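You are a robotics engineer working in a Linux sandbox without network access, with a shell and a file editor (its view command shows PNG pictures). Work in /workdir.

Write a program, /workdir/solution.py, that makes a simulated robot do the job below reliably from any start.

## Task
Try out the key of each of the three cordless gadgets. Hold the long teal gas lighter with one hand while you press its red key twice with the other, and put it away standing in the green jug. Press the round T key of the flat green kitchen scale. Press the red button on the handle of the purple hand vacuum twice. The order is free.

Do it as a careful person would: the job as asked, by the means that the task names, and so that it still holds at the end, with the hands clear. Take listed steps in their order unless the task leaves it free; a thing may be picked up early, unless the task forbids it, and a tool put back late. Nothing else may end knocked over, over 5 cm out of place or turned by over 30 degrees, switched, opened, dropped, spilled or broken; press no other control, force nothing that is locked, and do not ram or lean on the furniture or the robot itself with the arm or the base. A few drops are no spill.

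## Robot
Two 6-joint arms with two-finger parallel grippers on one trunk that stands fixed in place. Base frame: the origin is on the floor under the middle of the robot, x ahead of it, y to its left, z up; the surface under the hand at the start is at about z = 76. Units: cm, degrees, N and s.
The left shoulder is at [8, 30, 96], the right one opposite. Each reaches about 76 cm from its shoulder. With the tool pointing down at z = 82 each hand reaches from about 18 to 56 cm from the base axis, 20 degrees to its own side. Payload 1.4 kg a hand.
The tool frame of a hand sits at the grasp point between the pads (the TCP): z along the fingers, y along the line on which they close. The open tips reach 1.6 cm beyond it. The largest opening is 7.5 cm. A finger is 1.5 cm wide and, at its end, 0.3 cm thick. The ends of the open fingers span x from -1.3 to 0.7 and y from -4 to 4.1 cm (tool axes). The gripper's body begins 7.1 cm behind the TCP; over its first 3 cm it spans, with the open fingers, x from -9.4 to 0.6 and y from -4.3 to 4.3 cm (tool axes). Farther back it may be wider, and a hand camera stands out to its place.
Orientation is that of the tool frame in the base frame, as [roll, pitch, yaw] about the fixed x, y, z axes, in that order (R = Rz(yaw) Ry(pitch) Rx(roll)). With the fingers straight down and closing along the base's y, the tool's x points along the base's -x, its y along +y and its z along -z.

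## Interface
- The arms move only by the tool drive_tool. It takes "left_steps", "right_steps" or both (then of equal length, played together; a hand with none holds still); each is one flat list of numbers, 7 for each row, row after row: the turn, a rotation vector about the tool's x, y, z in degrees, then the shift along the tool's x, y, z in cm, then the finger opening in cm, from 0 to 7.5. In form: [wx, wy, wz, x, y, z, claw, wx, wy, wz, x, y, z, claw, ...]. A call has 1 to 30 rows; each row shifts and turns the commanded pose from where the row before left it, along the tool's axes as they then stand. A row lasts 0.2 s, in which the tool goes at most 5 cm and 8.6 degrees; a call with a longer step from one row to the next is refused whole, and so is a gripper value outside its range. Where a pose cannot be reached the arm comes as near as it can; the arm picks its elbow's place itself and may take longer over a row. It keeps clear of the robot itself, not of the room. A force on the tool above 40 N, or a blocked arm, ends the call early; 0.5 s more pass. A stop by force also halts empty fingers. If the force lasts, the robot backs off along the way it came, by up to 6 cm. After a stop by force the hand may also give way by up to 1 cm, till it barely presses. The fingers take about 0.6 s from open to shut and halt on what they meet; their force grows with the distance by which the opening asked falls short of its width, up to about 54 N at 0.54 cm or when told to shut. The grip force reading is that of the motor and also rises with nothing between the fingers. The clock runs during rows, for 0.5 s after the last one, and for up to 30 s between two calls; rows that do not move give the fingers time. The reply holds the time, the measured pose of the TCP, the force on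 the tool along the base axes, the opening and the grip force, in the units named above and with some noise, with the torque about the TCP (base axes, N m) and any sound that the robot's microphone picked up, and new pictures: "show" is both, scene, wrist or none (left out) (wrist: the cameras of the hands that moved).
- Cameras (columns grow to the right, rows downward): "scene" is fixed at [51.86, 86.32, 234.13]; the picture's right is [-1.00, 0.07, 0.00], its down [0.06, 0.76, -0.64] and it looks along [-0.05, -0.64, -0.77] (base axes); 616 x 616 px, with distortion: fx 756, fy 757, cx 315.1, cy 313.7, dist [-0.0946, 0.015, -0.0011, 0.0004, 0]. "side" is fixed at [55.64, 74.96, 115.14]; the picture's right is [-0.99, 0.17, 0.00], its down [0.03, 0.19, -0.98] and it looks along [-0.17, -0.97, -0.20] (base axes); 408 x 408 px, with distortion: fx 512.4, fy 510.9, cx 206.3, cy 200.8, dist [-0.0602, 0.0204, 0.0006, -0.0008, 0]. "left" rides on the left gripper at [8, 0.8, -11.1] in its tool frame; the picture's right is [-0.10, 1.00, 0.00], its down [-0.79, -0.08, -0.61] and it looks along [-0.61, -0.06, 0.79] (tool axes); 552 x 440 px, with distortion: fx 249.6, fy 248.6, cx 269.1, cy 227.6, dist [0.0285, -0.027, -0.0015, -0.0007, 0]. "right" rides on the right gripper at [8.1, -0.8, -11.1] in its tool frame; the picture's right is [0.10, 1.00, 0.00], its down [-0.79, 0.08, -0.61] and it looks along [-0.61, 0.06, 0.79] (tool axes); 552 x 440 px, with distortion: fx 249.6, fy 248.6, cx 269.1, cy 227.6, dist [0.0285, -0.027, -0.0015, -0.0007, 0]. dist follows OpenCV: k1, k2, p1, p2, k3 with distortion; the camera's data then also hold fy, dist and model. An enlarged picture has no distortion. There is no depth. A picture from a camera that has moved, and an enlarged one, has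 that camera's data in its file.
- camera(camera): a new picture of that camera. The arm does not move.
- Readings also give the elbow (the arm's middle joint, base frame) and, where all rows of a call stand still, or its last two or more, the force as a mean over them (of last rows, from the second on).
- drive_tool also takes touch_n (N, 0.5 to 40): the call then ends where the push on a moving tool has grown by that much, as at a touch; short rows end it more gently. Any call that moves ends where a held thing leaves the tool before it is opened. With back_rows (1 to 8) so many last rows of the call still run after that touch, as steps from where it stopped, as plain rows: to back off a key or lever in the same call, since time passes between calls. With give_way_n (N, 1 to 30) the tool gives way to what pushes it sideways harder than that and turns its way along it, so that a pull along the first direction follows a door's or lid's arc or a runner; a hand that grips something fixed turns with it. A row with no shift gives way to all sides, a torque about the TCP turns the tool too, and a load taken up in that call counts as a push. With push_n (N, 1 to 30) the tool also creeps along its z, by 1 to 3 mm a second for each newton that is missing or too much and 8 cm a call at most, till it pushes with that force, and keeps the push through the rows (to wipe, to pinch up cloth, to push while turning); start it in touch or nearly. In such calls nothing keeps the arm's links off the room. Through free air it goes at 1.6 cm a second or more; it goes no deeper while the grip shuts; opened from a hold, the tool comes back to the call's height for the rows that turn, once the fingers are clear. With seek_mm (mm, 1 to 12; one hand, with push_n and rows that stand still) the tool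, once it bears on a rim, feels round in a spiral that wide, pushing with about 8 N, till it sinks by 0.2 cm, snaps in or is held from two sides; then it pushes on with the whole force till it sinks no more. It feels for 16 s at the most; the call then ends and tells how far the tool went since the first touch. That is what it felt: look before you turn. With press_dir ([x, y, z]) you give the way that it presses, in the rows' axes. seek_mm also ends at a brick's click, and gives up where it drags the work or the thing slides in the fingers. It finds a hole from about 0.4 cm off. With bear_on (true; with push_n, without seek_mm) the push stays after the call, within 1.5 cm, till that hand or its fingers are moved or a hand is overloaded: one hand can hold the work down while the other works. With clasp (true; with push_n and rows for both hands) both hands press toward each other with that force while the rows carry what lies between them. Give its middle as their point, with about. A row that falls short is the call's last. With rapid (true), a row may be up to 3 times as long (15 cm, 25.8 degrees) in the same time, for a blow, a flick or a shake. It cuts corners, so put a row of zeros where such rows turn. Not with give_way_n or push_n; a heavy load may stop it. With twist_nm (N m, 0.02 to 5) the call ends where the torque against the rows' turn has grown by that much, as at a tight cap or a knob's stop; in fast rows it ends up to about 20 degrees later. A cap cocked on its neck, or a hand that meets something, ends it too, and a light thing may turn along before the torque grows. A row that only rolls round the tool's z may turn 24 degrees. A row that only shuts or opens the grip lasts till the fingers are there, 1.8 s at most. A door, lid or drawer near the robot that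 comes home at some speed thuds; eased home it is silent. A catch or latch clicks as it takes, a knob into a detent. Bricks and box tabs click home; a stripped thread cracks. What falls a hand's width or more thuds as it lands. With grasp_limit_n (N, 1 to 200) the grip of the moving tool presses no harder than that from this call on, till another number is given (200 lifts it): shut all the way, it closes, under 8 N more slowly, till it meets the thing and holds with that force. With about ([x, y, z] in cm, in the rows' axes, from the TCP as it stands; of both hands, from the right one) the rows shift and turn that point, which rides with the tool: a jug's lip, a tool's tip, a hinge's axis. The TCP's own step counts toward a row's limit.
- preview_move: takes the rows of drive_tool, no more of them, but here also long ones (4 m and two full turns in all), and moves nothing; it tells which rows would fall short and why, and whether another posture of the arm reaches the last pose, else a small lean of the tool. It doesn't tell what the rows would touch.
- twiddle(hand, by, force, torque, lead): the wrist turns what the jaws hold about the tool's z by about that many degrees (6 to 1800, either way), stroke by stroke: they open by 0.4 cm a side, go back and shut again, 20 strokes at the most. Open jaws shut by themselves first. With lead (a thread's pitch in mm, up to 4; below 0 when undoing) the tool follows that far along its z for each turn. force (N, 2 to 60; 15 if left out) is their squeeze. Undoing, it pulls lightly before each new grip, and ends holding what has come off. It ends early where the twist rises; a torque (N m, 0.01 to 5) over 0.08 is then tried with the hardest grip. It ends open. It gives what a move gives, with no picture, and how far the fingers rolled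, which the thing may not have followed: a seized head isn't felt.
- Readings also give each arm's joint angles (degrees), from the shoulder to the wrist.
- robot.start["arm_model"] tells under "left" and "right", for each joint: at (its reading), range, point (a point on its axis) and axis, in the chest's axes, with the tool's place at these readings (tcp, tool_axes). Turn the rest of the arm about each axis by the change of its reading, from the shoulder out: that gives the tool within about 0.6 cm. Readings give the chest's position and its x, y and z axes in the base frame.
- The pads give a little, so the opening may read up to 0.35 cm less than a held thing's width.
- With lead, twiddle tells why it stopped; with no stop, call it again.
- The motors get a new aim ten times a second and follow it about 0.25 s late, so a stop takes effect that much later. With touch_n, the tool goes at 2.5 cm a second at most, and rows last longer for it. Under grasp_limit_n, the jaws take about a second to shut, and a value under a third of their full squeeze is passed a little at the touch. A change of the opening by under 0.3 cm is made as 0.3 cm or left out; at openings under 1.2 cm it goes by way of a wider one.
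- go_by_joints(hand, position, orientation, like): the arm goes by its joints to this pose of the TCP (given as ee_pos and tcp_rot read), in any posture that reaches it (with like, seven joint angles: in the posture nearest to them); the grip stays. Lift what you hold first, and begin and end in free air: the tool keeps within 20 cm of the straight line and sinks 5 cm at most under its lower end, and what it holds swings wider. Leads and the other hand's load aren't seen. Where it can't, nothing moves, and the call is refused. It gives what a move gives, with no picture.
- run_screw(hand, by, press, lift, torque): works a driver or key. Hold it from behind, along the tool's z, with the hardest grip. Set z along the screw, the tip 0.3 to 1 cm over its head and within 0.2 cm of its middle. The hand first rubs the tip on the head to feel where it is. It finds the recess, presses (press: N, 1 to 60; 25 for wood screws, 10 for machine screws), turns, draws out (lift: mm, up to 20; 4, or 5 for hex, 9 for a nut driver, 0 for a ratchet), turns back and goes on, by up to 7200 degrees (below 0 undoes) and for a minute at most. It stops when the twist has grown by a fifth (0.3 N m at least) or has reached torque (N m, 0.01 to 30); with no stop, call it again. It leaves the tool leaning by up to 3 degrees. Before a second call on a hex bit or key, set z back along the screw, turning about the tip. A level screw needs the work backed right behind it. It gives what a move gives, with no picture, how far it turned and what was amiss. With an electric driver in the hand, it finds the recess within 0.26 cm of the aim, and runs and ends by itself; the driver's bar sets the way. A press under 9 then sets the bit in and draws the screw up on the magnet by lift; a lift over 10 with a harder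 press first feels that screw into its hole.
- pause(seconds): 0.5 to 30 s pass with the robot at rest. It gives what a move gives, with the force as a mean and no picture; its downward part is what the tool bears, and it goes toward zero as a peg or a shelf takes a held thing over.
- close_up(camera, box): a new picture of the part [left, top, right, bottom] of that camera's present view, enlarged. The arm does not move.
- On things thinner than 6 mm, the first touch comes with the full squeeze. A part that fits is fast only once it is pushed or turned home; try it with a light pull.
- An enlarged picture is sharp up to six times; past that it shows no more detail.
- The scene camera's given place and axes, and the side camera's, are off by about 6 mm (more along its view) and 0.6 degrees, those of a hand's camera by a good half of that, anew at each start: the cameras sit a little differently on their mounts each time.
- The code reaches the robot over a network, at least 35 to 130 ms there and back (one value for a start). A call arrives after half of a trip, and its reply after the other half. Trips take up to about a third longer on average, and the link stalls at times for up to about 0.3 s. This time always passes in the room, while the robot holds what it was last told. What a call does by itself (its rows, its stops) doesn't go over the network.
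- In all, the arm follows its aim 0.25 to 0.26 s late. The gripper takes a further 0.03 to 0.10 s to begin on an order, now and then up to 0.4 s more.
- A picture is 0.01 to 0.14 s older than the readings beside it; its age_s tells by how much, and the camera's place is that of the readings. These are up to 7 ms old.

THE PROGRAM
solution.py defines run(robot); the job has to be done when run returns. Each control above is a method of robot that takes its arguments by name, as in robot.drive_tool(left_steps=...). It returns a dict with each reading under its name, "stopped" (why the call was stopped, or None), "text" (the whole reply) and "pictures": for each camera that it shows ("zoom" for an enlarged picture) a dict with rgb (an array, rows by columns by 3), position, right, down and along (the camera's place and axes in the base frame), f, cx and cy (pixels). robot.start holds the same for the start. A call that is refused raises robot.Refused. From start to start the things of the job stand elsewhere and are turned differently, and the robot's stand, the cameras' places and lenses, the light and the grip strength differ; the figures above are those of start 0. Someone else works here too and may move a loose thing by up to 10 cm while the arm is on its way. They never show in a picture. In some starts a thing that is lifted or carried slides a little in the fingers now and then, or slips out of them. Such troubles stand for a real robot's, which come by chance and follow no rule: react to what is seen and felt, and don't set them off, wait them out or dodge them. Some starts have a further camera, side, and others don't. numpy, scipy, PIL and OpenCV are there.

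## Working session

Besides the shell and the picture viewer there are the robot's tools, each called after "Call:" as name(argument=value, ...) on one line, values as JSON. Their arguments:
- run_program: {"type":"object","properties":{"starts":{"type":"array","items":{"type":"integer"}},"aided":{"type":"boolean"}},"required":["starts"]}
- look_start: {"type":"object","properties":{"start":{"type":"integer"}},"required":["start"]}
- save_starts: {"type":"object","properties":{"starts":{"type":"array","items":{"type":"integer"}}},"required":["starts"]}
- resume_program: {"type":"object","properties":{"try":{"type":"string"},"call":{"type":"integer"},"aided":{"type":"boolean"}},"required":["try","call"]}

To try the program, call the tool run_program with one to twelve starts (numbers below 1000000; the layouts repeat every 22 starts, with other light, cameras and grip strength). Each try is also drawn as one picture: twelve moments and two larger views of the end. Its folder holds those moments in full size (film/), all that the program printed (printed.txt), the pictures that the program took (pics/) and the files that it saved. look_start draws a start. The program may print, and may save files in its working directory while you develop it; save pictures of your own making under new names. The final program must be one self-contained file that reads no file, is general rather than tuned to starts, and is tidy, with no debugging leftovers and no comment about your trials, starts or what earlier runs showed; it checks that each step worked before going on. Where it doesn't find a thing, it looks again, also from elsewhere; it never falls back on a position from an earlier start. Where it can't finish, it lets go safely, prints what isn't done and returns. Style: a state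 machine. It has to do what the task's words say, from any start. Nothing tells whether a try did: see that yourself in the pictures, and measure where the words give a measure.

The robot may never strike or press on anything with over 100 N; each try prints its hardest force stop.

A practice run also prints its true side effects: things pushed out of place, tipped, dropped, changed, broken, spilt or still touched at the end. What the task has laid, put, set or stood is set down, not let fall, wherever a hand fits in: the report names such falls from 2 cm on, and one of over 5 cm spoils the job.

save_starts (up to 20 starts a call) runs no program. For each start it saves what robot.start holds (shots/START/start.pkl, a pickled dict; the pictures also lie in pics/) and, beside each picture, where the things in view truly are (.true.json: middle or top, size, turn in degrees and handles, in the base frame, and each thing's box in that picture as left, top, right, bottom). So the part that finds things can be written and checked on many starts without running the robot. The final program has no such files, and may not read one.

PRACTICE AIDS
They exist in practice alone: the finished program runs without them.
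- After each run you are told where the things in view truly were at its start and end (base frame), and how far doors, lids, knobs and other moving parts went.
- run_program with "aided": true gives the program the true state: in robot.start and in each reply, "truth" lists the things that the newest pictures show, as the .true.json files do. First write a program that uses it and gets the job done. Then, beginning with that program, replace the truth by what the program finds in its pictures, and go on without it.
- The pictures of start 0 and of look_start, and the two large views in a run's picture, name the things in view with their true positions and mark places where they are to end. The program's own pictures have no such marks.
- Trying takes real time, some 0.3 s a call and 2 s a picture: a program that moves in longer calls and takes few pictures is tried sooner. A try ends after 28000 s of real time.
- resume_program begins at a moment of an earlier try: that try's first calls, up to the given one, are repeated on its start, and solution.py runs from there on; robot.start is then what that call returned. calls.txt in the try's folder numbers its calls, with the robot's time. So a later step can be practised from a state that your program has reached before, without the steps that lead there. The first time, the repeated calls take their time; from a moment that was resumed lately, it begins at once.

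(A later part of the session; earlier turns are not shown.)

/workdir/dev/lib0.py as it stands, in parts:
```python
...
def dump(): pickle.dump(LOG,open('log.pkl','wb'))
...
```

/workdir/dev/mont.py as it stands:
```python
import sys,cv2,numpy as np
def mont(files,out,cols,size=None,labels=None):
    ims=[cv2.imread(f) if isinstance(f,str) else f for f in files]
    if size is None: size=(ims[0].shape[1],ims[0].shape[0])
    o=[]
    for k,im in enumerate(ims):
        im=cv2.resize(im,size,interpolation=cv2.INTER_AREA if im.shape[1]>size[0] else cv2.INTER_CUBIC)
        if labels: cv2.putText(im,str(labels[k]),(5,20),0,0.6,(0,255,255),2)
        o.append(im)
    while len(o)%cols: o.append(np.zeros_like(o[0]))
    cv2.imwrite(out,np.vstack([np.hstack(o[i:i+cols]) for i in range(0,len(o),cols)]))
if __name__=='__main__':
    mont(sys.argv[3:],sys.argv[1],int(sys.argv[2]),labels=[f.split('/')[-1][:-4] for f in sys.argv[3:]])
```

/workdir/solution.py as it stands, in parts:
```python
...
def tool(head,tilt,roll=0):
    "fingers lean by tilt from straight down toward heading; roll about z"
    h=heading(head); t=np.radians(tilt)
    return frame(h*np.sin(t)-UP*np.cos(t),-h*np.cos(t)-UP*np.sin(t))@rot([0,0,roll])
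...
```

View /workdir/dev/m1.png

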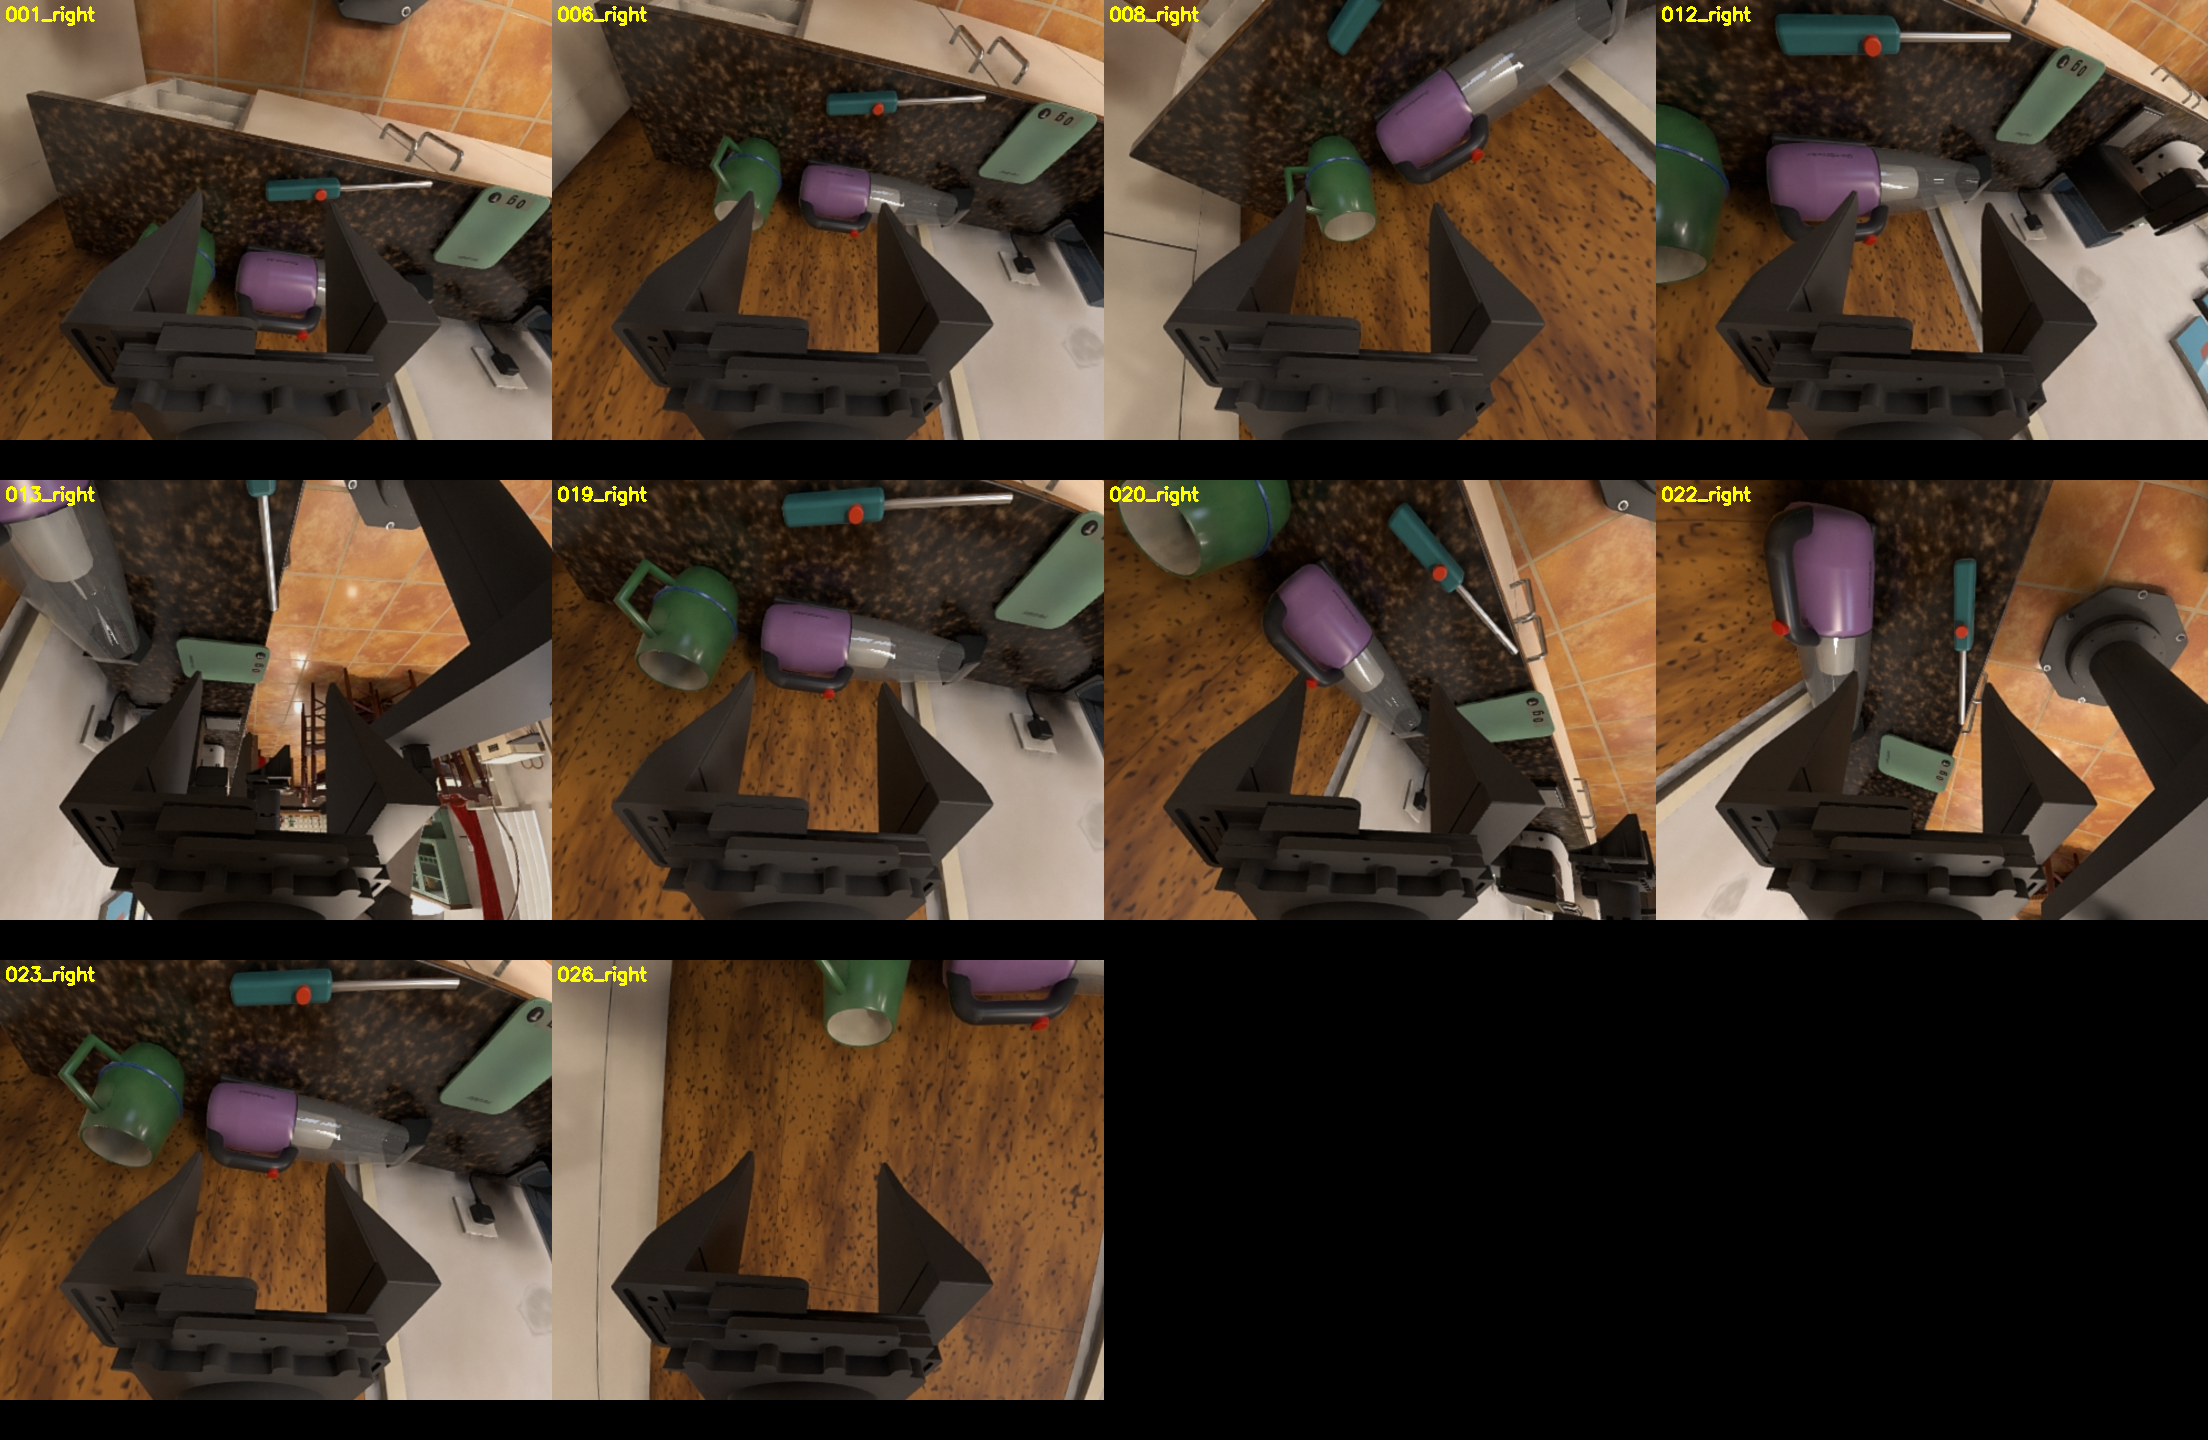

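```bash
mkdir -p /workdir/dev/src; cd /workdir; cat > dev/src/a_geom.py <<'EOF'
"""Try the keys of a hand vacuum, a kitchen scale and a gas lighter, and stand the lighter in a jug.

Lengths are in cm, angles in degrees and forces in N, all in the base frame unless said otherwise.
"""
import itertools
from collections import namedtuple

import cv2
import numpy as np
from scipy.optimize import least_squares
from scipy.spatial.transform import Rotation

UP = np.array([0.0, 0.0, 1.0])
HANDS = ("left", "right")


class Setback(Exception):
    """A step did not work out; the state machine decides how to go on."""


# ---------------------------------------------------------------- geometry

def unit(v):
    v = np.asarray(v, float)
    return v / np.linalg.norm(v, axis=-1, keepdims=True)


def length(v):
    return np.linalg.norm(v, axis=-1)


def rot(vector):
    return Rotation.from_rotvec(np.asarray(vector, float), degrees=True).as_matrix()


def rotvec(matrix):
    return Rotation.from_matrix(matrix).as_rotvec(degrees=True)


def heading(angle):
    return np.array([np.cos(np.radians(angle)), np.sin(np.radians(angle)), 0.0])


def bearing(v):
    return np.degrees(np.arctan2(v[1], v[0]))


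def frame(z, x):
    """The axes whose z is given and whose x lies nearest to the given x."""
    z = unit(z)
    x = unit(x - np.dot(x, z) * z)
    return np.column_stack([x, np.cross(z, x), z])


def leaning(toward, tilt, roll=0.0):
    """Tool axes with the fingers tilted from straight down toward a bearing, then rolled."""
    return rot([0, 0, toward]) @ rot([0, 180 - tilt, 0]) @ rot([0, 0, roll])


class Pose(namedtuple("Pose", "p R")):
    """A place and its axes."""

    def at(self, local):
        return self.p + np.asarray(local, float) @ self.R.T

    def local(self, points):
        return (points - self.p) @ self.R

    def __matmul__(self, other):
        return Pose(self.at(other.p), self.R @ other.R)

    def inverse(self):
        return Pose(-self.p @ self.R, self.R.T)

    def shifted(self, by):
        return Pose(self.p + by, self.R)

    def nudged(self, step):
        """Shifted by step[:3] and turned by step[3:], both along its own axes."""
        return self @ Pose(np.asarray(step[:3], float), rot(step[3:]))


EOF
cat > dev/src/b_arm.py <<'EOF'
# ---------------------------------------------------------------- arms

JOINTS = [0, 1, 3, 4, 5, 6]                          # the readings that belong to real joints
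STIFFNESS = np.array([80, 80, 80, 10, 10, 10]) * 100.0   # N cm / rad


class Arm:
    """Kinematics of one arm, with the calibration that turns its readings into true poses."""

    def __init__(self, start, hand):
        model = start["arm_model"][hand]
        chest = Pose(np.array(start["chest position"]), np.array(start["chest axes"]).T)
        self.hand = hand
        self.side = 1 if hand == "left" else -1
        self.home = np.array(model["at"])[JOINTS]
        self.low, self.high = np.array(model["range"])[JOINTS].T
        self.points = chest.at(model["point"])[JOINTS]
        self.axes = unit(np.array(model["axis"])[JOINTS] @ chest.R.T)
        self.skews = np.cross(np.eye(3), self.axes[:, None])
        self.tool = chest @ Pose(np.array(model["tcp"]), rot(rotvec(np.array(model["tool_axes"]).T)))
        self.shoulder = self.points[1]
        self.offset, self.shift, self.mount = np.zeros(6), np.zeros(3), np.zeros(6)
        self.q = self.aim = self.home
        self.gap = self.asked_gap = min(7.5, start[hand + "_finger_gap"])

    def chain(self, q, true=True):
        """Tool place and axes, joint places and joint axes for one posture or a stack of them."""
        angles = np.radians(q + true * self.offset - self.home)[..., None, None]
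        turns = np.eye(3) + np.sin(angles) * self.skews + (1 - np.cos(angles)) * (self.skews @ self.skews)
        R, t = np.broadcast_to(np.eye(3), turns.shape[:-3] + (3, 3)), true * self.shift
        places, axes = [], []
        for j, point in enumerate(self.points):
            places.append(R @ point + t)
            axes.append(R @ self.axes[j])
            R = R @ turns[..., j, :, :]
            t = places[-1] - R @ point
        return R @ self.tool.p + t, R @ self.tool.R, np.stack(places, -2), np.stack(axes, -2)

    def pose(self, q=None, true=True):
        return Pose(*self.chain(self.q if q is None else q, true)[:2])

    def solve(self, goal, seed=None, true=True, margin=4.0):
        """The posture that puts the tool at goal, clear of the joint limits, or None."""
        if seed is None:
            toward = bearing(goal.p - self.shoulder)
            roll = (leaning(toward, 30).T @ goal.R)[:, 0]
            seed = [toward, 40, 90, 30, 90, bearing(roll)]
        q = np.clip(seed, self.low + margin, self.high - margin)
        for _ in range(30):
            p, R, places, axes = self.chain(q, true)
            error = np.r_[goal.p - p, 20 * cv2.Rodrigues(goal.R @ R.T)[0].ravel()]
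            if length(error) < 0.01:
                return q
            J = np.vstack([np.cross(axes, p - places).T, 20 * axes.T])
            step = np.degrees(np.linalg.solve(J.T @ J + 0.3 * np.eye(6), J.T @ error))
            q = np.clip(q + step * min(1, 25 / np.abs(step).max()), self.low + margin, self.high - margin)
        return None

    def windup(self, point, force):
        """How far the joints have to be commanded past their place to exert force at point."""
        _, _, places, axes = self.chain(self.q)
        return np.degrees(np.cross(axes, point - places) @ force / STIFFNESS)

    def true_camera(self, q, read):
        """Where the hand camera truly is when its pose is read as given at posture q."""
        return self.pose(q) @ (self.pose(q, False).inverse() @ read).nudged(self.mount)


EOF
cat > dev/src/c_view.py <<'EOF'
# ---------------------------------------------------------------- pictures and calibration

class View:
    """One picture of a hand camera."""

    def __init__(self, picture, arm, q):
        self.rgb = picture["rgb"]
        self.arm, self.q = arm, q
        axes = np.array([picture["right"], picture["down"], picture["along"]]).T
        self.read = Pose(np.array(picture["position"]), rot(rotvec(axes)))
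        self.f = picture["f"]
        self.lens = np.array([[self.f, 0, picture["cx"]], [0, picture.get("fy", self.f), picture["cy"]], [0, 0, 1]])
        self.dist = np.array(picture.get("dist", np.zeros(5)), float)
        self.size = np.array(self.rgb.shape[1::-1])
        self.camera = arm.true_camera(q, self.read)

    def pixels(self, points):
        local = self.camera.local(np.atleast_2d(points))
        flat = np.clip(local[:, :2] / np.maximum(local[:, 2:], 1e-3), -1.6, 1.6)
        rays = np.c_[flat, np.ones(len(flat))]
        return cv2.projectPoints(rays, np.zeros(3), np.zeros(3), self.lens, self.dist)[0].reshape(np.shape(points)[:-1] + (2,))

    def rays(self, pixels):
        """Unit directions of the pixels in the camera's own axes."""
        flat = cv2.undistortPoints(np.array(pixels, float).reshape(-1, 1, 2), self.lens, self.dist)[:, 0]
        return unit(np.c_[flat, np.ones(len(flat))])

    def on_level(self, pixels, z):
        """Where the pixels' rays meet the level z."""
        rays = self.rays(pixels) @ self.camera.R.T
        return self.camera.p + rays * (z - self.camera.p[2]) / np.minimum(rays[:, 2:], -1e-3)


def match_features(views):
    """For the pairs of views that overlap: both indices and the matching rays."""
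    sift, matcher, features, pairs = cv2.SIFT_create(1200, contrastThreshold=0.012), cv2.BFMatcher(), [], []
    for view in views:
        room = np.full(view.rgb.shape[:2], 255, np.uint8)
        cv2.fillPoly(room, [np.int32(GRIPPER_IN_PICTURE * view.size)], 0)
        points, codes = sift.detectAndCompute(cv2.cvtColor(view.rgb, cv2.COLOR_RGB2GRAY), room)
        features.append((view.rays([p.pt for p in points]), codes) if len(points) > 20 else None)
    for i, j in itertools.combinations([k for k, f in enumerate(features) if f], 2):
        found = [a for a, b in matcher.knnMatch(features[i][1], features[j][1], k=2) if a.distance < 0.75 * b.distance]
        if len(found) < 18:
            continue
        a, b = features[i][0][[m.queryIdx for m in found]], features[j][0][[m.trainIdx for m in found]]
        _, agree = cv2.findEssentialMat(a[:, :2] / a[:, 2:], b[:, :2] / b[:, 2:], np.eye(3), cv2.RANSAC, 0.999, 0.004)
        keep = np.flatnonzero(agree) if agree is not None else []
        if len(keep) >= 15:
            keep = keep[::1 + len(keep) // 80]
            pairs.append((i, j, a[keep], b[keep]))
    return pairs


GRIPPER_IN_PICTURE = np.array([[0.07, 1], [0.07, 0.68], [0.35, 0.39], [0.41, 0.39], [0.4, 0.67], [0.56, 0.67],
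                               [0.55, 0.39], [0.62, 0.39], [0.9, 0.68], [0.9, 1]])
CALIBRATION_SPREAD = np.r_[1.0, 1.0, 1.0, 3.0, 3.0, 2.0, [0.25] * 3, [0.35] * 3, [0.1] * 3]
VIEW_SPREAD = np.r_[[0.07] * 3, [0.12] * 3]


def calibrate(arms, views):
    """Fit joint offsets and camera mounts so that the views agree on the room's texture.

    Returns the points seen, and the median disagreement of the views in pixels.
    """
    pairs = match_features(views)
    if len(pairs) < len(views):
        raise Setback("the hand cameras see too little texture to calibrate the arms")
    first, second = (np.concatenate([[pair[k]] * len(pair[2]) for pair in pairs]) for k in (0, 1))
    rays_a, rays_b = (np.vstack([pair[k] for pair in pairs]) for k in (2, 3))
    mounts = [view.arm.pose(view.q, False).inverse() @ view.read for view in views]
    rest = [view.arm.pose(view.q, False).inverse() @ view.read for view in views]
    count = len(arms) * len(CALIBRATION_SPREAD)

    def sight_lines(x):
        for arm, values in zip(arms, x[:count].reshape(len(arms), -1) * CALIBRATION_SPREAD):
            arm.offset, arm.mount, arm.shift = values[:6], values[6:12], np.zeros(3)
            arm.shift = arm.tool.p - arm.pose(arm.home).p + values[12:]
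        places, axes = np.zeros((len(views), 3)), np.zeros((len(views), 3, 3))
        steps = x[count:].reshape(-1, 6) * VIEW_SPREAD
        for arm in arms:
            own = [k for k, view in enumerate(views) if view.arm is arm]
            p, R = arm.chain(np.array([views[k].q for k in own]))[:2]
            step = steps[own] + arm.mount
            axes[own] = R @ np.array([mounts[k].R for k in own])
            places[own] = (p + np.einsum("nij,nj->ni", R, [mounts[k].p for k in own])
                           + np.einsum("nij,nj->ni", axes[own], step[:, :3]))
            axes[own] = axes[own] @ rot(step[:, 3:])
        return (places[first], np.einsum("nij,nj->ni", axes[first], rays_a),
                places[second], np.einsum("nij,nj->ni", axes[second], rays_b))

    def misses(x):
        from_a, a, from_b, b = sight_lines(x)
        base = unit(from_b - from_a)
        across_a, across_b = np.cross(base, a), np.cross(base, b)
        return views[0].f * (across_a * b).sum(1) / np.hypot(length(across_a), length(across_b))

    x = np.zeros(count + 6 * len(views))
    for tolerance in (20, 10, 5, 2.5, 1.2, 0.6, 0.4, 0.4):
        miss = misses(x)
        J = np.array([misses(x + step) - miss for step in 1e-3 * np.eye(len(x))]).T / 1e-3
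        weight = 1 / (tolerance ** 2 + miss ** 2)
        x -= np.linalg.solve((J.T * weight) @ J + np.eye(len(x)), (J.T * weight) @ miss + x)
    miss = np.abs(misses(x))
    from_a, a, from_b, b = sight_lines(x)
    normal = np.cross(a, b)
    reach = (np.cross(from_b - from_a, b) * normal).sum(1) / (normal * normal).sum(1)
    for view in views:
        view.camera = view.arm.true_camera(view.q, view.read)
    return (from_a + a * reach[:, None])[(miss < 0.6) & (length(normal) > 0.15)], np.median(miss)


EOF
cat > dev/mk.py <<'EOF'
import glob,sys
def source(): return ''.join(open(f).read() for f in sorted(glob.glob('/workdir/dev/src/[a-y]_*.py')))
if __name__=='__main__':
    s=source()
    for f in sys.argv[1:]: s+='\n\n'+open('/workdir/dev/'+f).read()
    open('/workdir/solution.py','w').write(s.rstrip('\n')+'\n')
EOF
cat > dev/S.py <<'EOF'
import sys,pickle,glob,json,time
sys.path.insert(0,'/workdir/dev')
import mk
open('/tmp/solsrc.py','w').write(mk.source())
exec(compile(mk.source(),'/tmp/solsrc.py','exec'))
from mont import mont
np.set_printoptions(precision=2, suppress=True, linewidth=200)
def load(i):
    s=pickle.load(open(f'/workdir/shots/{i}/start.pkl','rb')); T={}
    for f in glob.glob(f'/workdir/shots/{i}/pics/*.true.json'):
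        for t in json.load(open(f))['things']: T.setdefault(t['name'],t)
    return s,T
EOF
cat > dev/tcal.py <<'EOF'
from S import *
for st in (8,21,11):
    L=pickle.load(open(f'runs/006_start{st}/log.pkl','rb')); s,T=load(st)
    V=[r for t,r in L if 'right' in r.get('pictures',{})]; B=pickle.load(open(f'dev/ba{st}.pkl','rb'))
    for sub in ([1,2,5,7,8,10,15,16],[1,3,5,8,10,16],[1,4,6,8,14,16,17],list(range(19))):
        arm=Arm(s,'right'); views=[View(V[k]['pictures']['right'],arm,np.array(V[k]['right_joint angles'])[JOINTS]) for k in sub]
        t=time.time(); pts,m=calibrate([arm],views); t=time.time()-t
        E=[]
        for r,(q,dt,dr,n) in zip(V,B):
            if n<200: continue
            v=View(r['pictures']['right'],arm,q); tcp=np.array(r['right_ee_pos']); dR=v.camera.R@v.read.R.T
            E.append([*(v.camera.p+dR@(tcp-v.read.p)-tcp-dt),*rotvec(dR@rot(dr).T)])
        E=np.array(E); z=pts[abs(pts[:,2]-76)<2.5,2]
        print(st,len(sub),'t%.1f m%.2f'%(t,m),'mean',E.mean(0),'sd',E.std(0),'z %.2f'%np.median(z),len(z),'\n     ',arm.offset,arm.mount,arm.shift)
EOF
python3 dev/tcal.py
```

```text
8 8 t1.0 m0.08 mean [-0.03  0.01 -0.01  0.11 -0.76 -0.22] sd [0.09 0.08 0.06 0.21 0.18 0.14] z 76.12 592 
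      [ 0.   -1.05  0.05  3.57  1.48  0.52] [ 0.12  0.07 -0.16 -0.16 -0.09 -0.12] [ 1.39  0.38 -0.85]
8 6 t0.6 m0.08 mean [-0.    0.02  0.05  0.01 -0.66 -0.25] sd [0.09 0.09 0.05 0.19 0.18 0.13] z 76.17 335 
      [-0.   -0.66 -0.04  3.41  1.59  0.51] [ 0.12  0.07 -0.23 -0.23 -0.09 -0.12] [ 1.32  0.42 -0.66]
8 7 t0.8 m0.07 mean [-0.07  0.08  0.16 -0.03 -0.32 -0.17] sd [0.1  0.1  0.07 0.16 0.2  0.12] z 76.14 651 
      [ 0.   -0.61 -0.22  3.83  1.69  0.42] [ 0.16  0.21 -0.37 -0.16  0.01 -0.06] [ 1.41  0.45 -0.73]
8 19 t5.0 m0.07 mean [ 0.17  0.1   0.01 -0.18 -0.12 -0.23] sd [0.08 0.1  0.05 0.13 0.18 0.12] z 76.29 4099 
      [ 0.   -0.6   0.35  3.47  1.81  0.45] [ 0.22  0.18 -0.2  -0.19 -0.02 -0.13] [ 1.57  0.48 -0.5 ]
21 8 t1.0 m0.13 mean [ 0.09 -0.13 -0.11  0.44  0.03  1.14] sd [0.14 0.11 0.06 0.14 0.12 0.09] z 75.91 295 
      [-0.   -0.41 -0.03 -3.48 -3.06  0.41] [0.04 0.19 0.06 0.17 0.21 0.16] [-1.54 -0.91 -0.04]
21 6 t0.7 m0.13 mean [ 0.17 -0.13 -0.15  0.42  0.32  1.06] sd [0.15 0.1  0.06 0.1  0.12 0.1 ] z 75.96 228 
      [-0.   -0.22  0.08 -3.42 -2.97  0.47] [0.04 0.19 0.05 0.09 0.23 0.18] [-1.42 -0.89  0.11]
21 7 t0.9 m0.13 mean [ 0.13 -0.1  -0.12  0.47  0.49  1.11] sd [0.16 0.1  0.07 0.1  0.11 0.1 ] z 75.89 311 
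      [-0.   -0.09 -0.23 -3.08 -3.12  0.47] [0.1  0.22 0.01 0.1  0.17 0.1 ] [-1.44 -0.94  0.05]
21 19 t6.4 m0.12 mean [ 0.28 -0.08 -0.13  0.45  0.57  1.23] sd [0.17 0.09 0.08 0.11 0.1  0.1 ] z 76.12 1861 
      [-0.   -0.17  0.52 -3.63 -3.12  0.37] [0.11 0.26 0.02 0.07 0.23 0.13] [-1.27 -0.93  0.31]
11 8 t1.3 m0.13 mean [ 0.31 -0.14 -0.31  0.58  0.43  1.22] sd [0.18 0.14 0.11 0.16 0.22 0.15] z 75.87 418 
      [ 0.   -0.46  0.23 -0.49 -3.87  2.09] [-0.19  0.16 -0.54 -0.07  0.22  0.36] [-0.14 -1.28 -0.18]
11 6 t0.8 m0.12 mean [ 0.35 -0.18 -0.33  0.62  0.54  1.14] sd [0.18 0.15 0.11 0.13 0.25 0.12] z 75.89 276 
      [-0.   -0.22  0.02 -0.32 -3.79  2.15] [-0.26  0.15 -0.53 -0.15  0.3   0.46] [-0.16 -1.26 -0.14]
11 7 t1.0 m0.12 mean [ 0.27 -0.14 -0.24  0.54  0.57  1.36] sd [0.17 0.15 0.12 0.17 0.22 0.14] z 75.83 330 
      [-0.   -0.16  0.01 -0.33 -3.85  1.92] [-0.22  0.17 -0.66 -0.16  0.29  0.43] [-0.16 -1.26 -0.11]
11 19 t6.5 m0.12 mean [ 0.33 -0.1  -0.17  0.39  0.77  1.18] sd [0.16 0.15 0.12 0.11 0.22 0.17] z 76.01 2191 
      [-0.    0.16  0.09 -0.53 -3.62  2.03] [-0.16  0.23 -0.73 -0.17  0.31  0.41] [-0.16 -1.2   0.12]
```

```bash
cd /workdir; df -h . | tail -1; python3 - <<'EOF'
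import re
s=open('dev/src/b_arm.py').read()
s=s.replace('''STIFFNESS = np.array([80, 80, 80, 10, 10, 10]) * 100.0   # N cm / rad
''','''STIFFNESS = np.array([80, 80, 80, 10, 10, 10]) * 100.0   # N cm / rad
FRICTION = np.array([0.1, 0.55, 0.8, 0.7, 0.15, 0.1])    # how far the joints trail their command
FINGERTIP = np.array([-0.3, 0.0, 1.55])                  # middle of the shut fingers' end, tool axes
# Balls (x, y, z, radius) that cover the hand, in tool axes; a finger's y counts from its pad.
FINGER_BALLS = np.array([[-0.3, 0.15, 1.0, 0.6], [-1, 0.4, -0.5, 1.1], [-0.8, 0.8, -2.8, 1.3],
                         [-3, 0.8, -2.5, 1.3], [-5.5, 0.8, -4.2, 1.3], [-8, 0.8, -4.8, 1.3]])
HAND_BALLS = np.array([[x, y, -6.8, 2.3] for x in (-1.6, -4.4, -7.2) for y in (-3, 0, 3)]
                      + [[-4.4, 0, z, 3.3] for z in (-10, -13.5, -17)]
                      + [[x, 0, -12.6, 1.2] for x in (1, 3.2, 5.4)] + [[-8, 0, -10, 1.9], [8.6, 0, -12.3, 2.4]])
''')
s=s.replace('''start[hand + "_finger_gap"])

''','''start[hand + "_finger_gap"])
        self.load = np.zeros((0, 4))                     # balls that cover what the hand holds

''')
s=s.replace('''    def true_camera(''','''    def balls(self, q):
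        """Middles and radii of balls that cover the forearm, the hand and its load."""
        p, R, places, axes = self.chain(q)
        finger = FINGER_BALLS + [0, self.asked_gap / 2, 0, 0]
        hand = np.vstack([finger, finger * [1, -1, 1, 1], HAND_BALLS, self.load])
        elbow, wrist, crossing = (places[..., j, None, :] for j in (2, 3, 4))
        motor = axes[..., 4, None, :] * np.sign(self.axes[4] @ -self.tool.R[:, 0])
        crossing = crossing + ((wrist - crossing) * motor).sum(-1, keepdims=True) * motor
        forearm = wrist + np.linspace(0, 1, 6)[:, None] * (elbow - wrist)
        middles = [p[..., None, :] + hand[:, :3] @ np.swapaxes(R, -1, -2), forearm,
                   crossing + 5 * motor, crossing + 7 * motor, (crossing + wrist) / 2 + 2 * motor]
        return np.concatenate(middles, -2), np.r_[hand[:, 3], [4.0] * 6, [3.6] * 3]

    def true_camera(''')
open('dev/src/b_arm.py','w').write(s)
s=open('dev/src/c_view.py').read()
s=s.replace("    rest = [view.arm.pose(view.q, False).inverse() @ view.read for view in views]\n","")
open('dev/src/c_view.py','w').write(s)
EOF
cat > dev/src/e_rig.py <<'EOF'
# ---------------------------------------------------------------- moving and looking

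class Rig:
    """The robot's two arms: their motion, readings, sounds and pictures."""

    def __init__(self, robot):
        self.robot = robot
        self.left, self.right = self.arms = [Arm(robot.start, hand) for hand in HANDS]
        self.clicks = 0
        self.counter = -np.inf           # height of the worktop
        self.obstacles = {}              # name: capsules (end, end, radius)

    def other(self, arm):
        return self.right if arm is self.left else self.left

    def note(self, reply):
        for arm in self.arms:
            if arm.hand + "_joint angles" in reply:
                arm.q = np.array(reply[arm.hand + "_joint angles"])[JOINTS]
                arm.gap = reply[arm.hand + "_finger_gap"]
        self.clicks += sum(line.count("click") for line in reply["text"].splitlines() if line.startswith("heard"))
        return reply

    def drive(self, aims, pace=1.0, rest=1, **options):
        """Command the arms along straight lines in joint space. aims maps an arm to its posture."""
        def rows(arm, count):
            shares = (1 - np.cos(np.linspace(0, np.pi, count + 1)))[:, None] / 2
            p, R = arm.chain(arm.aim + shares * (aims[arm] - arm.aim), False)[:2]
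            back = np.swapaxes(R[:-1], 1, 2)
            steps = np.c_[rotvec(back @ R[1:]), np.einsum("nij,nj->ni", back, np.diff(p, axis=0))]
            return np.c_[np.vstack([steps, np.zeros((rest, 6))]), np.full(count + rest, arm.asked_gap)]

        for count in itertools.count(1):
            steps = {arm: rows(arm, count) for arm in aims}
            if all(length(s[:, :3]).max() <= 8.4 * pace and length(s[:, 3:6]).max() <= 4.5 * pace
                   for s in steps.values()):
                break
        for first in range(0, count + rest, 30):
            part = {arm.hand + "_steps": s[first:first + 30].ravel().tolist() for arm, s in steps.items()}
            reply = self.note(self.robot.drive_tool(**part, **options))
            if reply["stopped"] or "out of reach" in reply["text"]:
                for arm in aims:
                    arm.aim = arm.q
                raise Setback("a move ended early: %s" % (reply["stopped"] or "out of reach"))
        for arm in aims:
            arm.aim = aims[arm]

    def set_gap(self, arm, gap, **options):
        arm.asked_gap = gap
        self.drive({arm: arm.aim}, rest=3, **options)

    def clearance(self, arm, q, ignore=()):
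        """The least room that the arm has to the worktop, the things on it and the other arm."""
        middles, radii = arm.balls(q)
        room = middles[..., 2] - self.counter - 0.2
        for name, capsules in self.obstacles.items():
            for a, b, radius in capsules if name not in ignore else ():
                share = np.clip((middles - a) @ (b - a) / ((b - a) @ (b - a)), 0, 1)
                room = np.minimum(room, length(middles - a - share[..., None] * (b - a)) - radius - 1.2)
        if "arm" not in ignore:
            others, their_radii = self.other(arm).balls(self.other(arm).q)
            room = np.minimum(room, (length(middles[..., None, :] - others) - their_radii).min(-1) - 1.0)
        return (room - radii).min(-1)

    def route(self, arm, goal, start=None):
        """Postures that lead to goal, raising the arm at the shoulder on the way where that is needed."""
        start = arm.q if start is None else start
        least = min(1.0, self.clearance(arm, np.array([start, goal])).min() - 0.2)
        for lifts in sorted(itertools.product((0, 6, 12, 20, 30), repeat=2), key=sum):
            way = [start, start - lifts[0] * np.eye(6)[1], goal - lifts[1] * np.eye(6)[1], goal]
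            if all(self.clearance(arm, np.linspace(a, b, 3 + int(np.abs(b - a).max() / 3))).min() >= least
                   for a, b in zip(way, way[1:])):
                return [q for q, lift in zip(way[1:], (*lifts, 1)) if lift]
        return None

    def travel(self, arm, goal, pace=1.0):
        way = self.route(arm, goal)
        if way is None:
            raise Setback("no free way for the %s arm" % arm.hand)
        for q in way[:-1]:
            self.drive({arm: q}, pace, rest=0)
        self.drive({arm: goal + FRICTION * np.clip(goal - arm.q, -1, 1)}, pace)

    def look(self, arm):
        reply = self.note(self.robot.camera(camera=arm.hand))
        return View(reply["pictures"][arm.hand], arm, arm.q)

    def zoom(self, view, points, margin):
        """An enlarged picture of the points, or the view itself if they fill too much of it."""
        pixels = view.pixels(np.atleast_2d(points))
        low, high = pixels.min(0) - margin, pixels.max(0) + margin
        half = view.size / 2 * max(((high - low) / view.size).max(), 0.2)
        if half[0] > 0.4 * view.size[0]:
            return view
        middle = np.clip((low + high) / 2, half, view.size - half)
        reply = self.robot.close_up(camera=view.arm.hand, box=[int(v) for v in np.r_[middle - half, middle + half]])
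        return View(self.note(reply)["pictures"]["zoom"], view.arm, view.q)


EOF
cat > dev/harness.py <<'EOF'
import pickle, time, traceback
np.set_printoptions(precision=2, suppress=True, linewidth=200)
LOG=[]; TR=[]
def tr(*a): TR.append('[%d] '%(len(LOG)-1)+' '.join(str(x) for x in a))
def strip(r):
    r=dict(r)
    if 'pictures' in r: r['pictures']={k:{a:b for a,b in p.items() if a!='rgb'} for k,p in r['pictures'].items()}
    return r
TRUTH={}
def see(r):
    t=r.get('truth') or []; t=t['things'] if isinstance(t,dict) else t
    for x in t: TRUTH[x['name']]=x
class Spy:
    def __init__(s,r): s.r=r; s.start=r.start; s.Refused=r.Refused; LOG.append(('start',{},strip(r.start),None)); see(r.start); s.rig=None
    def __getattr__(s,n):
        f=getattr(s.r,n)
        def g(**k):
            r=f(**k); LOG.append((n,k,strip(r),None)); see(r); s.last=r
            ex=[l for l in r['text'].split('\n') if n=='drive_tool' and l and not l.startswith(('time','left_','right_','chest'))]
            if ex or r.get('stopped'): tr('  !',r.get('stopped'),ex)
            return r
        return g
_run=run
def run(robot):
    try: _run(Spy(robot))
    except BaseException: tr(traceback.format_exc()); print(traceback.format_exc()[-600:])
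    finally:
        pickle.dump(LOG,open('log.pkl','wb')); open('trace.txt','w').write('\n'.join(TR)+'\n')
EOF
cat > dev/x1.py <<'EOF'
SURVEY={'right':[(40,-30,102,0,10,0),(44,-38,110,-15,30,0),(48,-28,104,0,30,80),(48,-24,101,60,35,30),(48,-28,102,-60,30,-10),(52,-22,102,10,25,0)],
'left':[(38,24,104,-20,15,0),(42,14,112,-35,30,0),(45,14,106,-20,30,-80),(46,10,104,-75,35,-20),(46,12,106,20,25,20),(50,8,102,-25,25,0)]}
def run(robot):
    rig=Rig(robot); views=[]
    rig.drive({a:a.solve(a.pose().shifted([-2,0,14]),a.q) for a in rig.arms})
    for k in range(6):
        q0={a:a.q for a in rig.arms}
        rig.drive({a:a.solve(Pose(np.array(SURVEY[a.hand][k][:3],float),leaning(*SURVEY[a.hand][k][3:]))) for a in rig.arms})
        for a in rig.arms: tr(a.hand,'move',a.q-q0[a],'lag',a.aim-a.q)
        views+=[rig.look(a) for a in rig.arms]
    pts,m=calibrate(rig.arms,views); tr(m,[(a.offset,a.mount,a.shift) for a in rig.arms])
EOF
cat > dev/t1.py <<'EOF'
from S import *
exec(open('dev/x1.py').read())
s,T=load(0)
class R: start=s
rig=Rig(R); rig.counter=76
prev=None
for k in range(6):
    qs=[a.solve(Pose(np.array(SURVEY[a.hand][k][:3],float),leaning(*SURVEY[a.hand][k][3:]))) for a in rig.arms]
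    c=99
    if prev:
        for t in np.linspace(0,1,10):
            for a,q,p in zip(rig.arms,qs,prev): a.q=p+t*(q-p)
            c=min(c,rig.clearance(rig.left,rig.left.q))
    prev=qs; m,r=rig.left.balls(qs[0]); near=(m[:,0]+r>45)&(m[:,1]+r>25)
    print(qs,c,(m[near,2]-r[near]).min() if near.any() else None)
for i in (0,1,3): 
    s,T=load(i); a=Arm(s,'right'); print(a.pose().p,a.solve(a.pose().shifted([-2,0,14]),a.q))
print(leaning(30,40,20)); from lib0 import tool; print(tool(30,40,20))
EOF
python3 dev/t1.py; python3 dev/mk.py x1.py harness.py
```

```text
/dev/vda        252G  1.8G   80G   3% /
[array([10.65,  9.1 , 80.25, 75.84, 87.59, -9.05]), array([-0.04, 16.37, 75.75, 77.88, 90.  , -0.03])] 99 109.40469949580891
[array([ 22.59,  18.48,  51.56,  80.54,  83.84, -10.79]), array([-11.53,  13.3 ,  63.82,  72.91,  91.74,   3.02])] 26.309107810207646 None
[array([15.67,  9.09, 82.97, 58.02, 87.84, 76.24]), array([-3.92,  8.01, 88.82, 53.23, 88.04, 76.61])] 22.91078103753586 108.7363142159866
[array([ 18.97,  31.03,  53.62,  73.98,  61.6 , -30.58]), array([ -0.97,  25.59,  69.06,  66.58,  59.9 , -25.87])] 21.983124840099727 NoneTraceback (most recent call last):
  File "/workdir/dev/t1.py", line 12, in <module>
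    for a,q,p in zip(rig.arms,qs,prev): a.q=p+t*(q-p)
                                                 ~^~
TypeError: unsupported operand type(s) for -: 'NoneType' and 'float'
```

```bash
cd /workdir; python3 - <<'EOF'
import sys; sys.path.insert(0,'dev')
from S import *
for i in (0,3):
  s,T=load(i)
  for h in HANDS:
    a=Arm(s,h); print(h,a.home,a.low,a.high); print(np.c_[a.points,a.axes]) if i==0 else None
EOF
```

```text
left [ 0.32 26.77 93.3  59.97 89.61 -0.25] [-148.  -88.    2.  -88.    2. -118.] [173. 118. 175.  88. 178. 118.]
[[  6.01  30.02  91.92   0.     0.    -1.  ]
 [  8.01  30.01  96.01   0.01   1.     0.  ]
 [ 19.9   29.94 119.58   0.01   1.     0.  ]
 [ 44.11  29.81 112.5    0.01   1.     0.  ]
 [ 48.05  29.79 105.09   1.    -0.01  -0.  ]
 [ 44.1   29.79 101.57   0.     0.01   1.  ]]
right [-0.12 26.81 93.51 59.56 89.59 -0.2 ] [-148.  -88.    2.  -88.    2. -118.] [173. 118. 175.  88. 178. 118.]
[[  6.01 -29.98  91.92   0.     0.     1.  ]
 [  8.01 -29.98  96.01   0.     1.     0.  ]
 [ 19.92 -30.01 119.57   0.     1.     0.  ]
 [ 44.1  -30.05 112.38   0.     1.     0.  ]
 [ 48.06 -30.06 104.99  -1.     0.    -0.  ]
 [ 44.12 -30.03 101.45   0.     0.01  -1.  ]]
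left [-0.2  26.59 93.17 60.19 90.29 -0.33] [-148.  -88.    2.  -88.    2. -118.] [173. 118. 175.  88. 178. 118.]
right [-60.08  25.06  96.46  58.49  90.57 -59.93] [-148.  -88.    2.  -88.    2. -118.] [173. 118. 175.  88. 178. 118.]
```

```bash
cd /workdir; python3 - <<'EOF'
s=open('dev/src/b_arm.py').read()
s=s.replace("seed = [toward, 40, 90, 30, 90, bearing(roll)]","seed = [-self.side * toward, 30, 80, 50, 90, -self.side * bearing(roll)]")
s=s.replace("* np.sign(self.axes[4] @ -self.tool.R[:, 0])","* self.side")
open('dev/src/b_arm.py','w').write(s)
EOF
sed -i 's/(46,12,106,20,25,20)/(44,12,102,10,32,20)/' dev/x1.py; python3 dev/t1.py; python3 dev/mk.py x1.py harness.py
```

```text
[array([10.65,  9.11, 80.24, 75.84, 87.59, -9.05]), array([-0.04, 16.37, 75.75, 77.88, 90.  , -0.03])] 99 109.40602600448518
[array([ 22.59,  18.49,  51.56,  80.54,  83.84, -10.79]), array([-11.53,  13.33,  63.78,  72.94,  91.74,   3.02])] 26.31059124027406 None
[array([15.67,  9.09, 82.97, 58.02, 87.84, 76.24]), array([-3.92,  8.01, 88.82, 53.23, 88.04, 76.61])] 22.910439958449494 108.73578444816569
[array([ 18.97,  31.  ,  53.69,  73.94,  61.6 , -30.57]), array([ -0.97,  25.58,  69.06,  66.58,  59.9 , -25.87])] 21.985735890882683 None
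[array([ 31.74,  19.51,  74.88,  60.61, 110.66,  17.1 ]), array([  8.88,  29.68,  58.29,  80.28, 117.81,  55.98])] 19.20495343130371 None
[array([26.7 , 43.05, 36.53, 75.44, 90.72,  1.53]), array([ 9.82, 33.12, 53.3 , 68.58, 89.93, -0.15])] 15.031572565008368 None
[ 39.75 -29.94  88.34] None
[ 39.7  -30.29  88.44] None
[ 20.01 -62.31  88.23] None
[[-0.79 -0.24  0.56]
 [-0.06  0.94  0.32]
 [-0.6   0.22 -0.77]]
[[-0.79 -0.24  0.56]
 [-0.06  0.94  0.32]
 [-0.6   0.22 -0.77]]
```

```bash
cd /workdir; sed -i 's/rig.drive({a:a.solve(a.pose().shifted(\[-2,0,14\]),a.q) for a in rig.arms})/rig.drive({a:a.q+[0,-18,-10,15,0,0] for a in rig.arms})/' dev/x1.py; python3 - <<'EOF'
import sys; sys.path.insert(0,'dev')
from S import *
s,T=load(0); a=Arm(s,'left')
for t in (0,.3,.6,1): print(a.pose(a.q+t*np.array([0,-18,-10,15,0,0])).p)
for t in (0,.3,.6,1): print(a.pose(a.q+t*np.array([0,-20,-5,15,0,0])).p)
EOF
python3 dev/mk.py x1.py harness.py
```

```text
[39.69 29.74 88.47]
[39.84 29.74 92.85]
[39.38 29.74 97.2 ]
[ 37.83  29.75 102.81]
[39.69 29.74 88.47]
[39.14 29.74 92.61]
[38.07 29.75 96.6 ]
[ 35.88  29.76 101.61]
```

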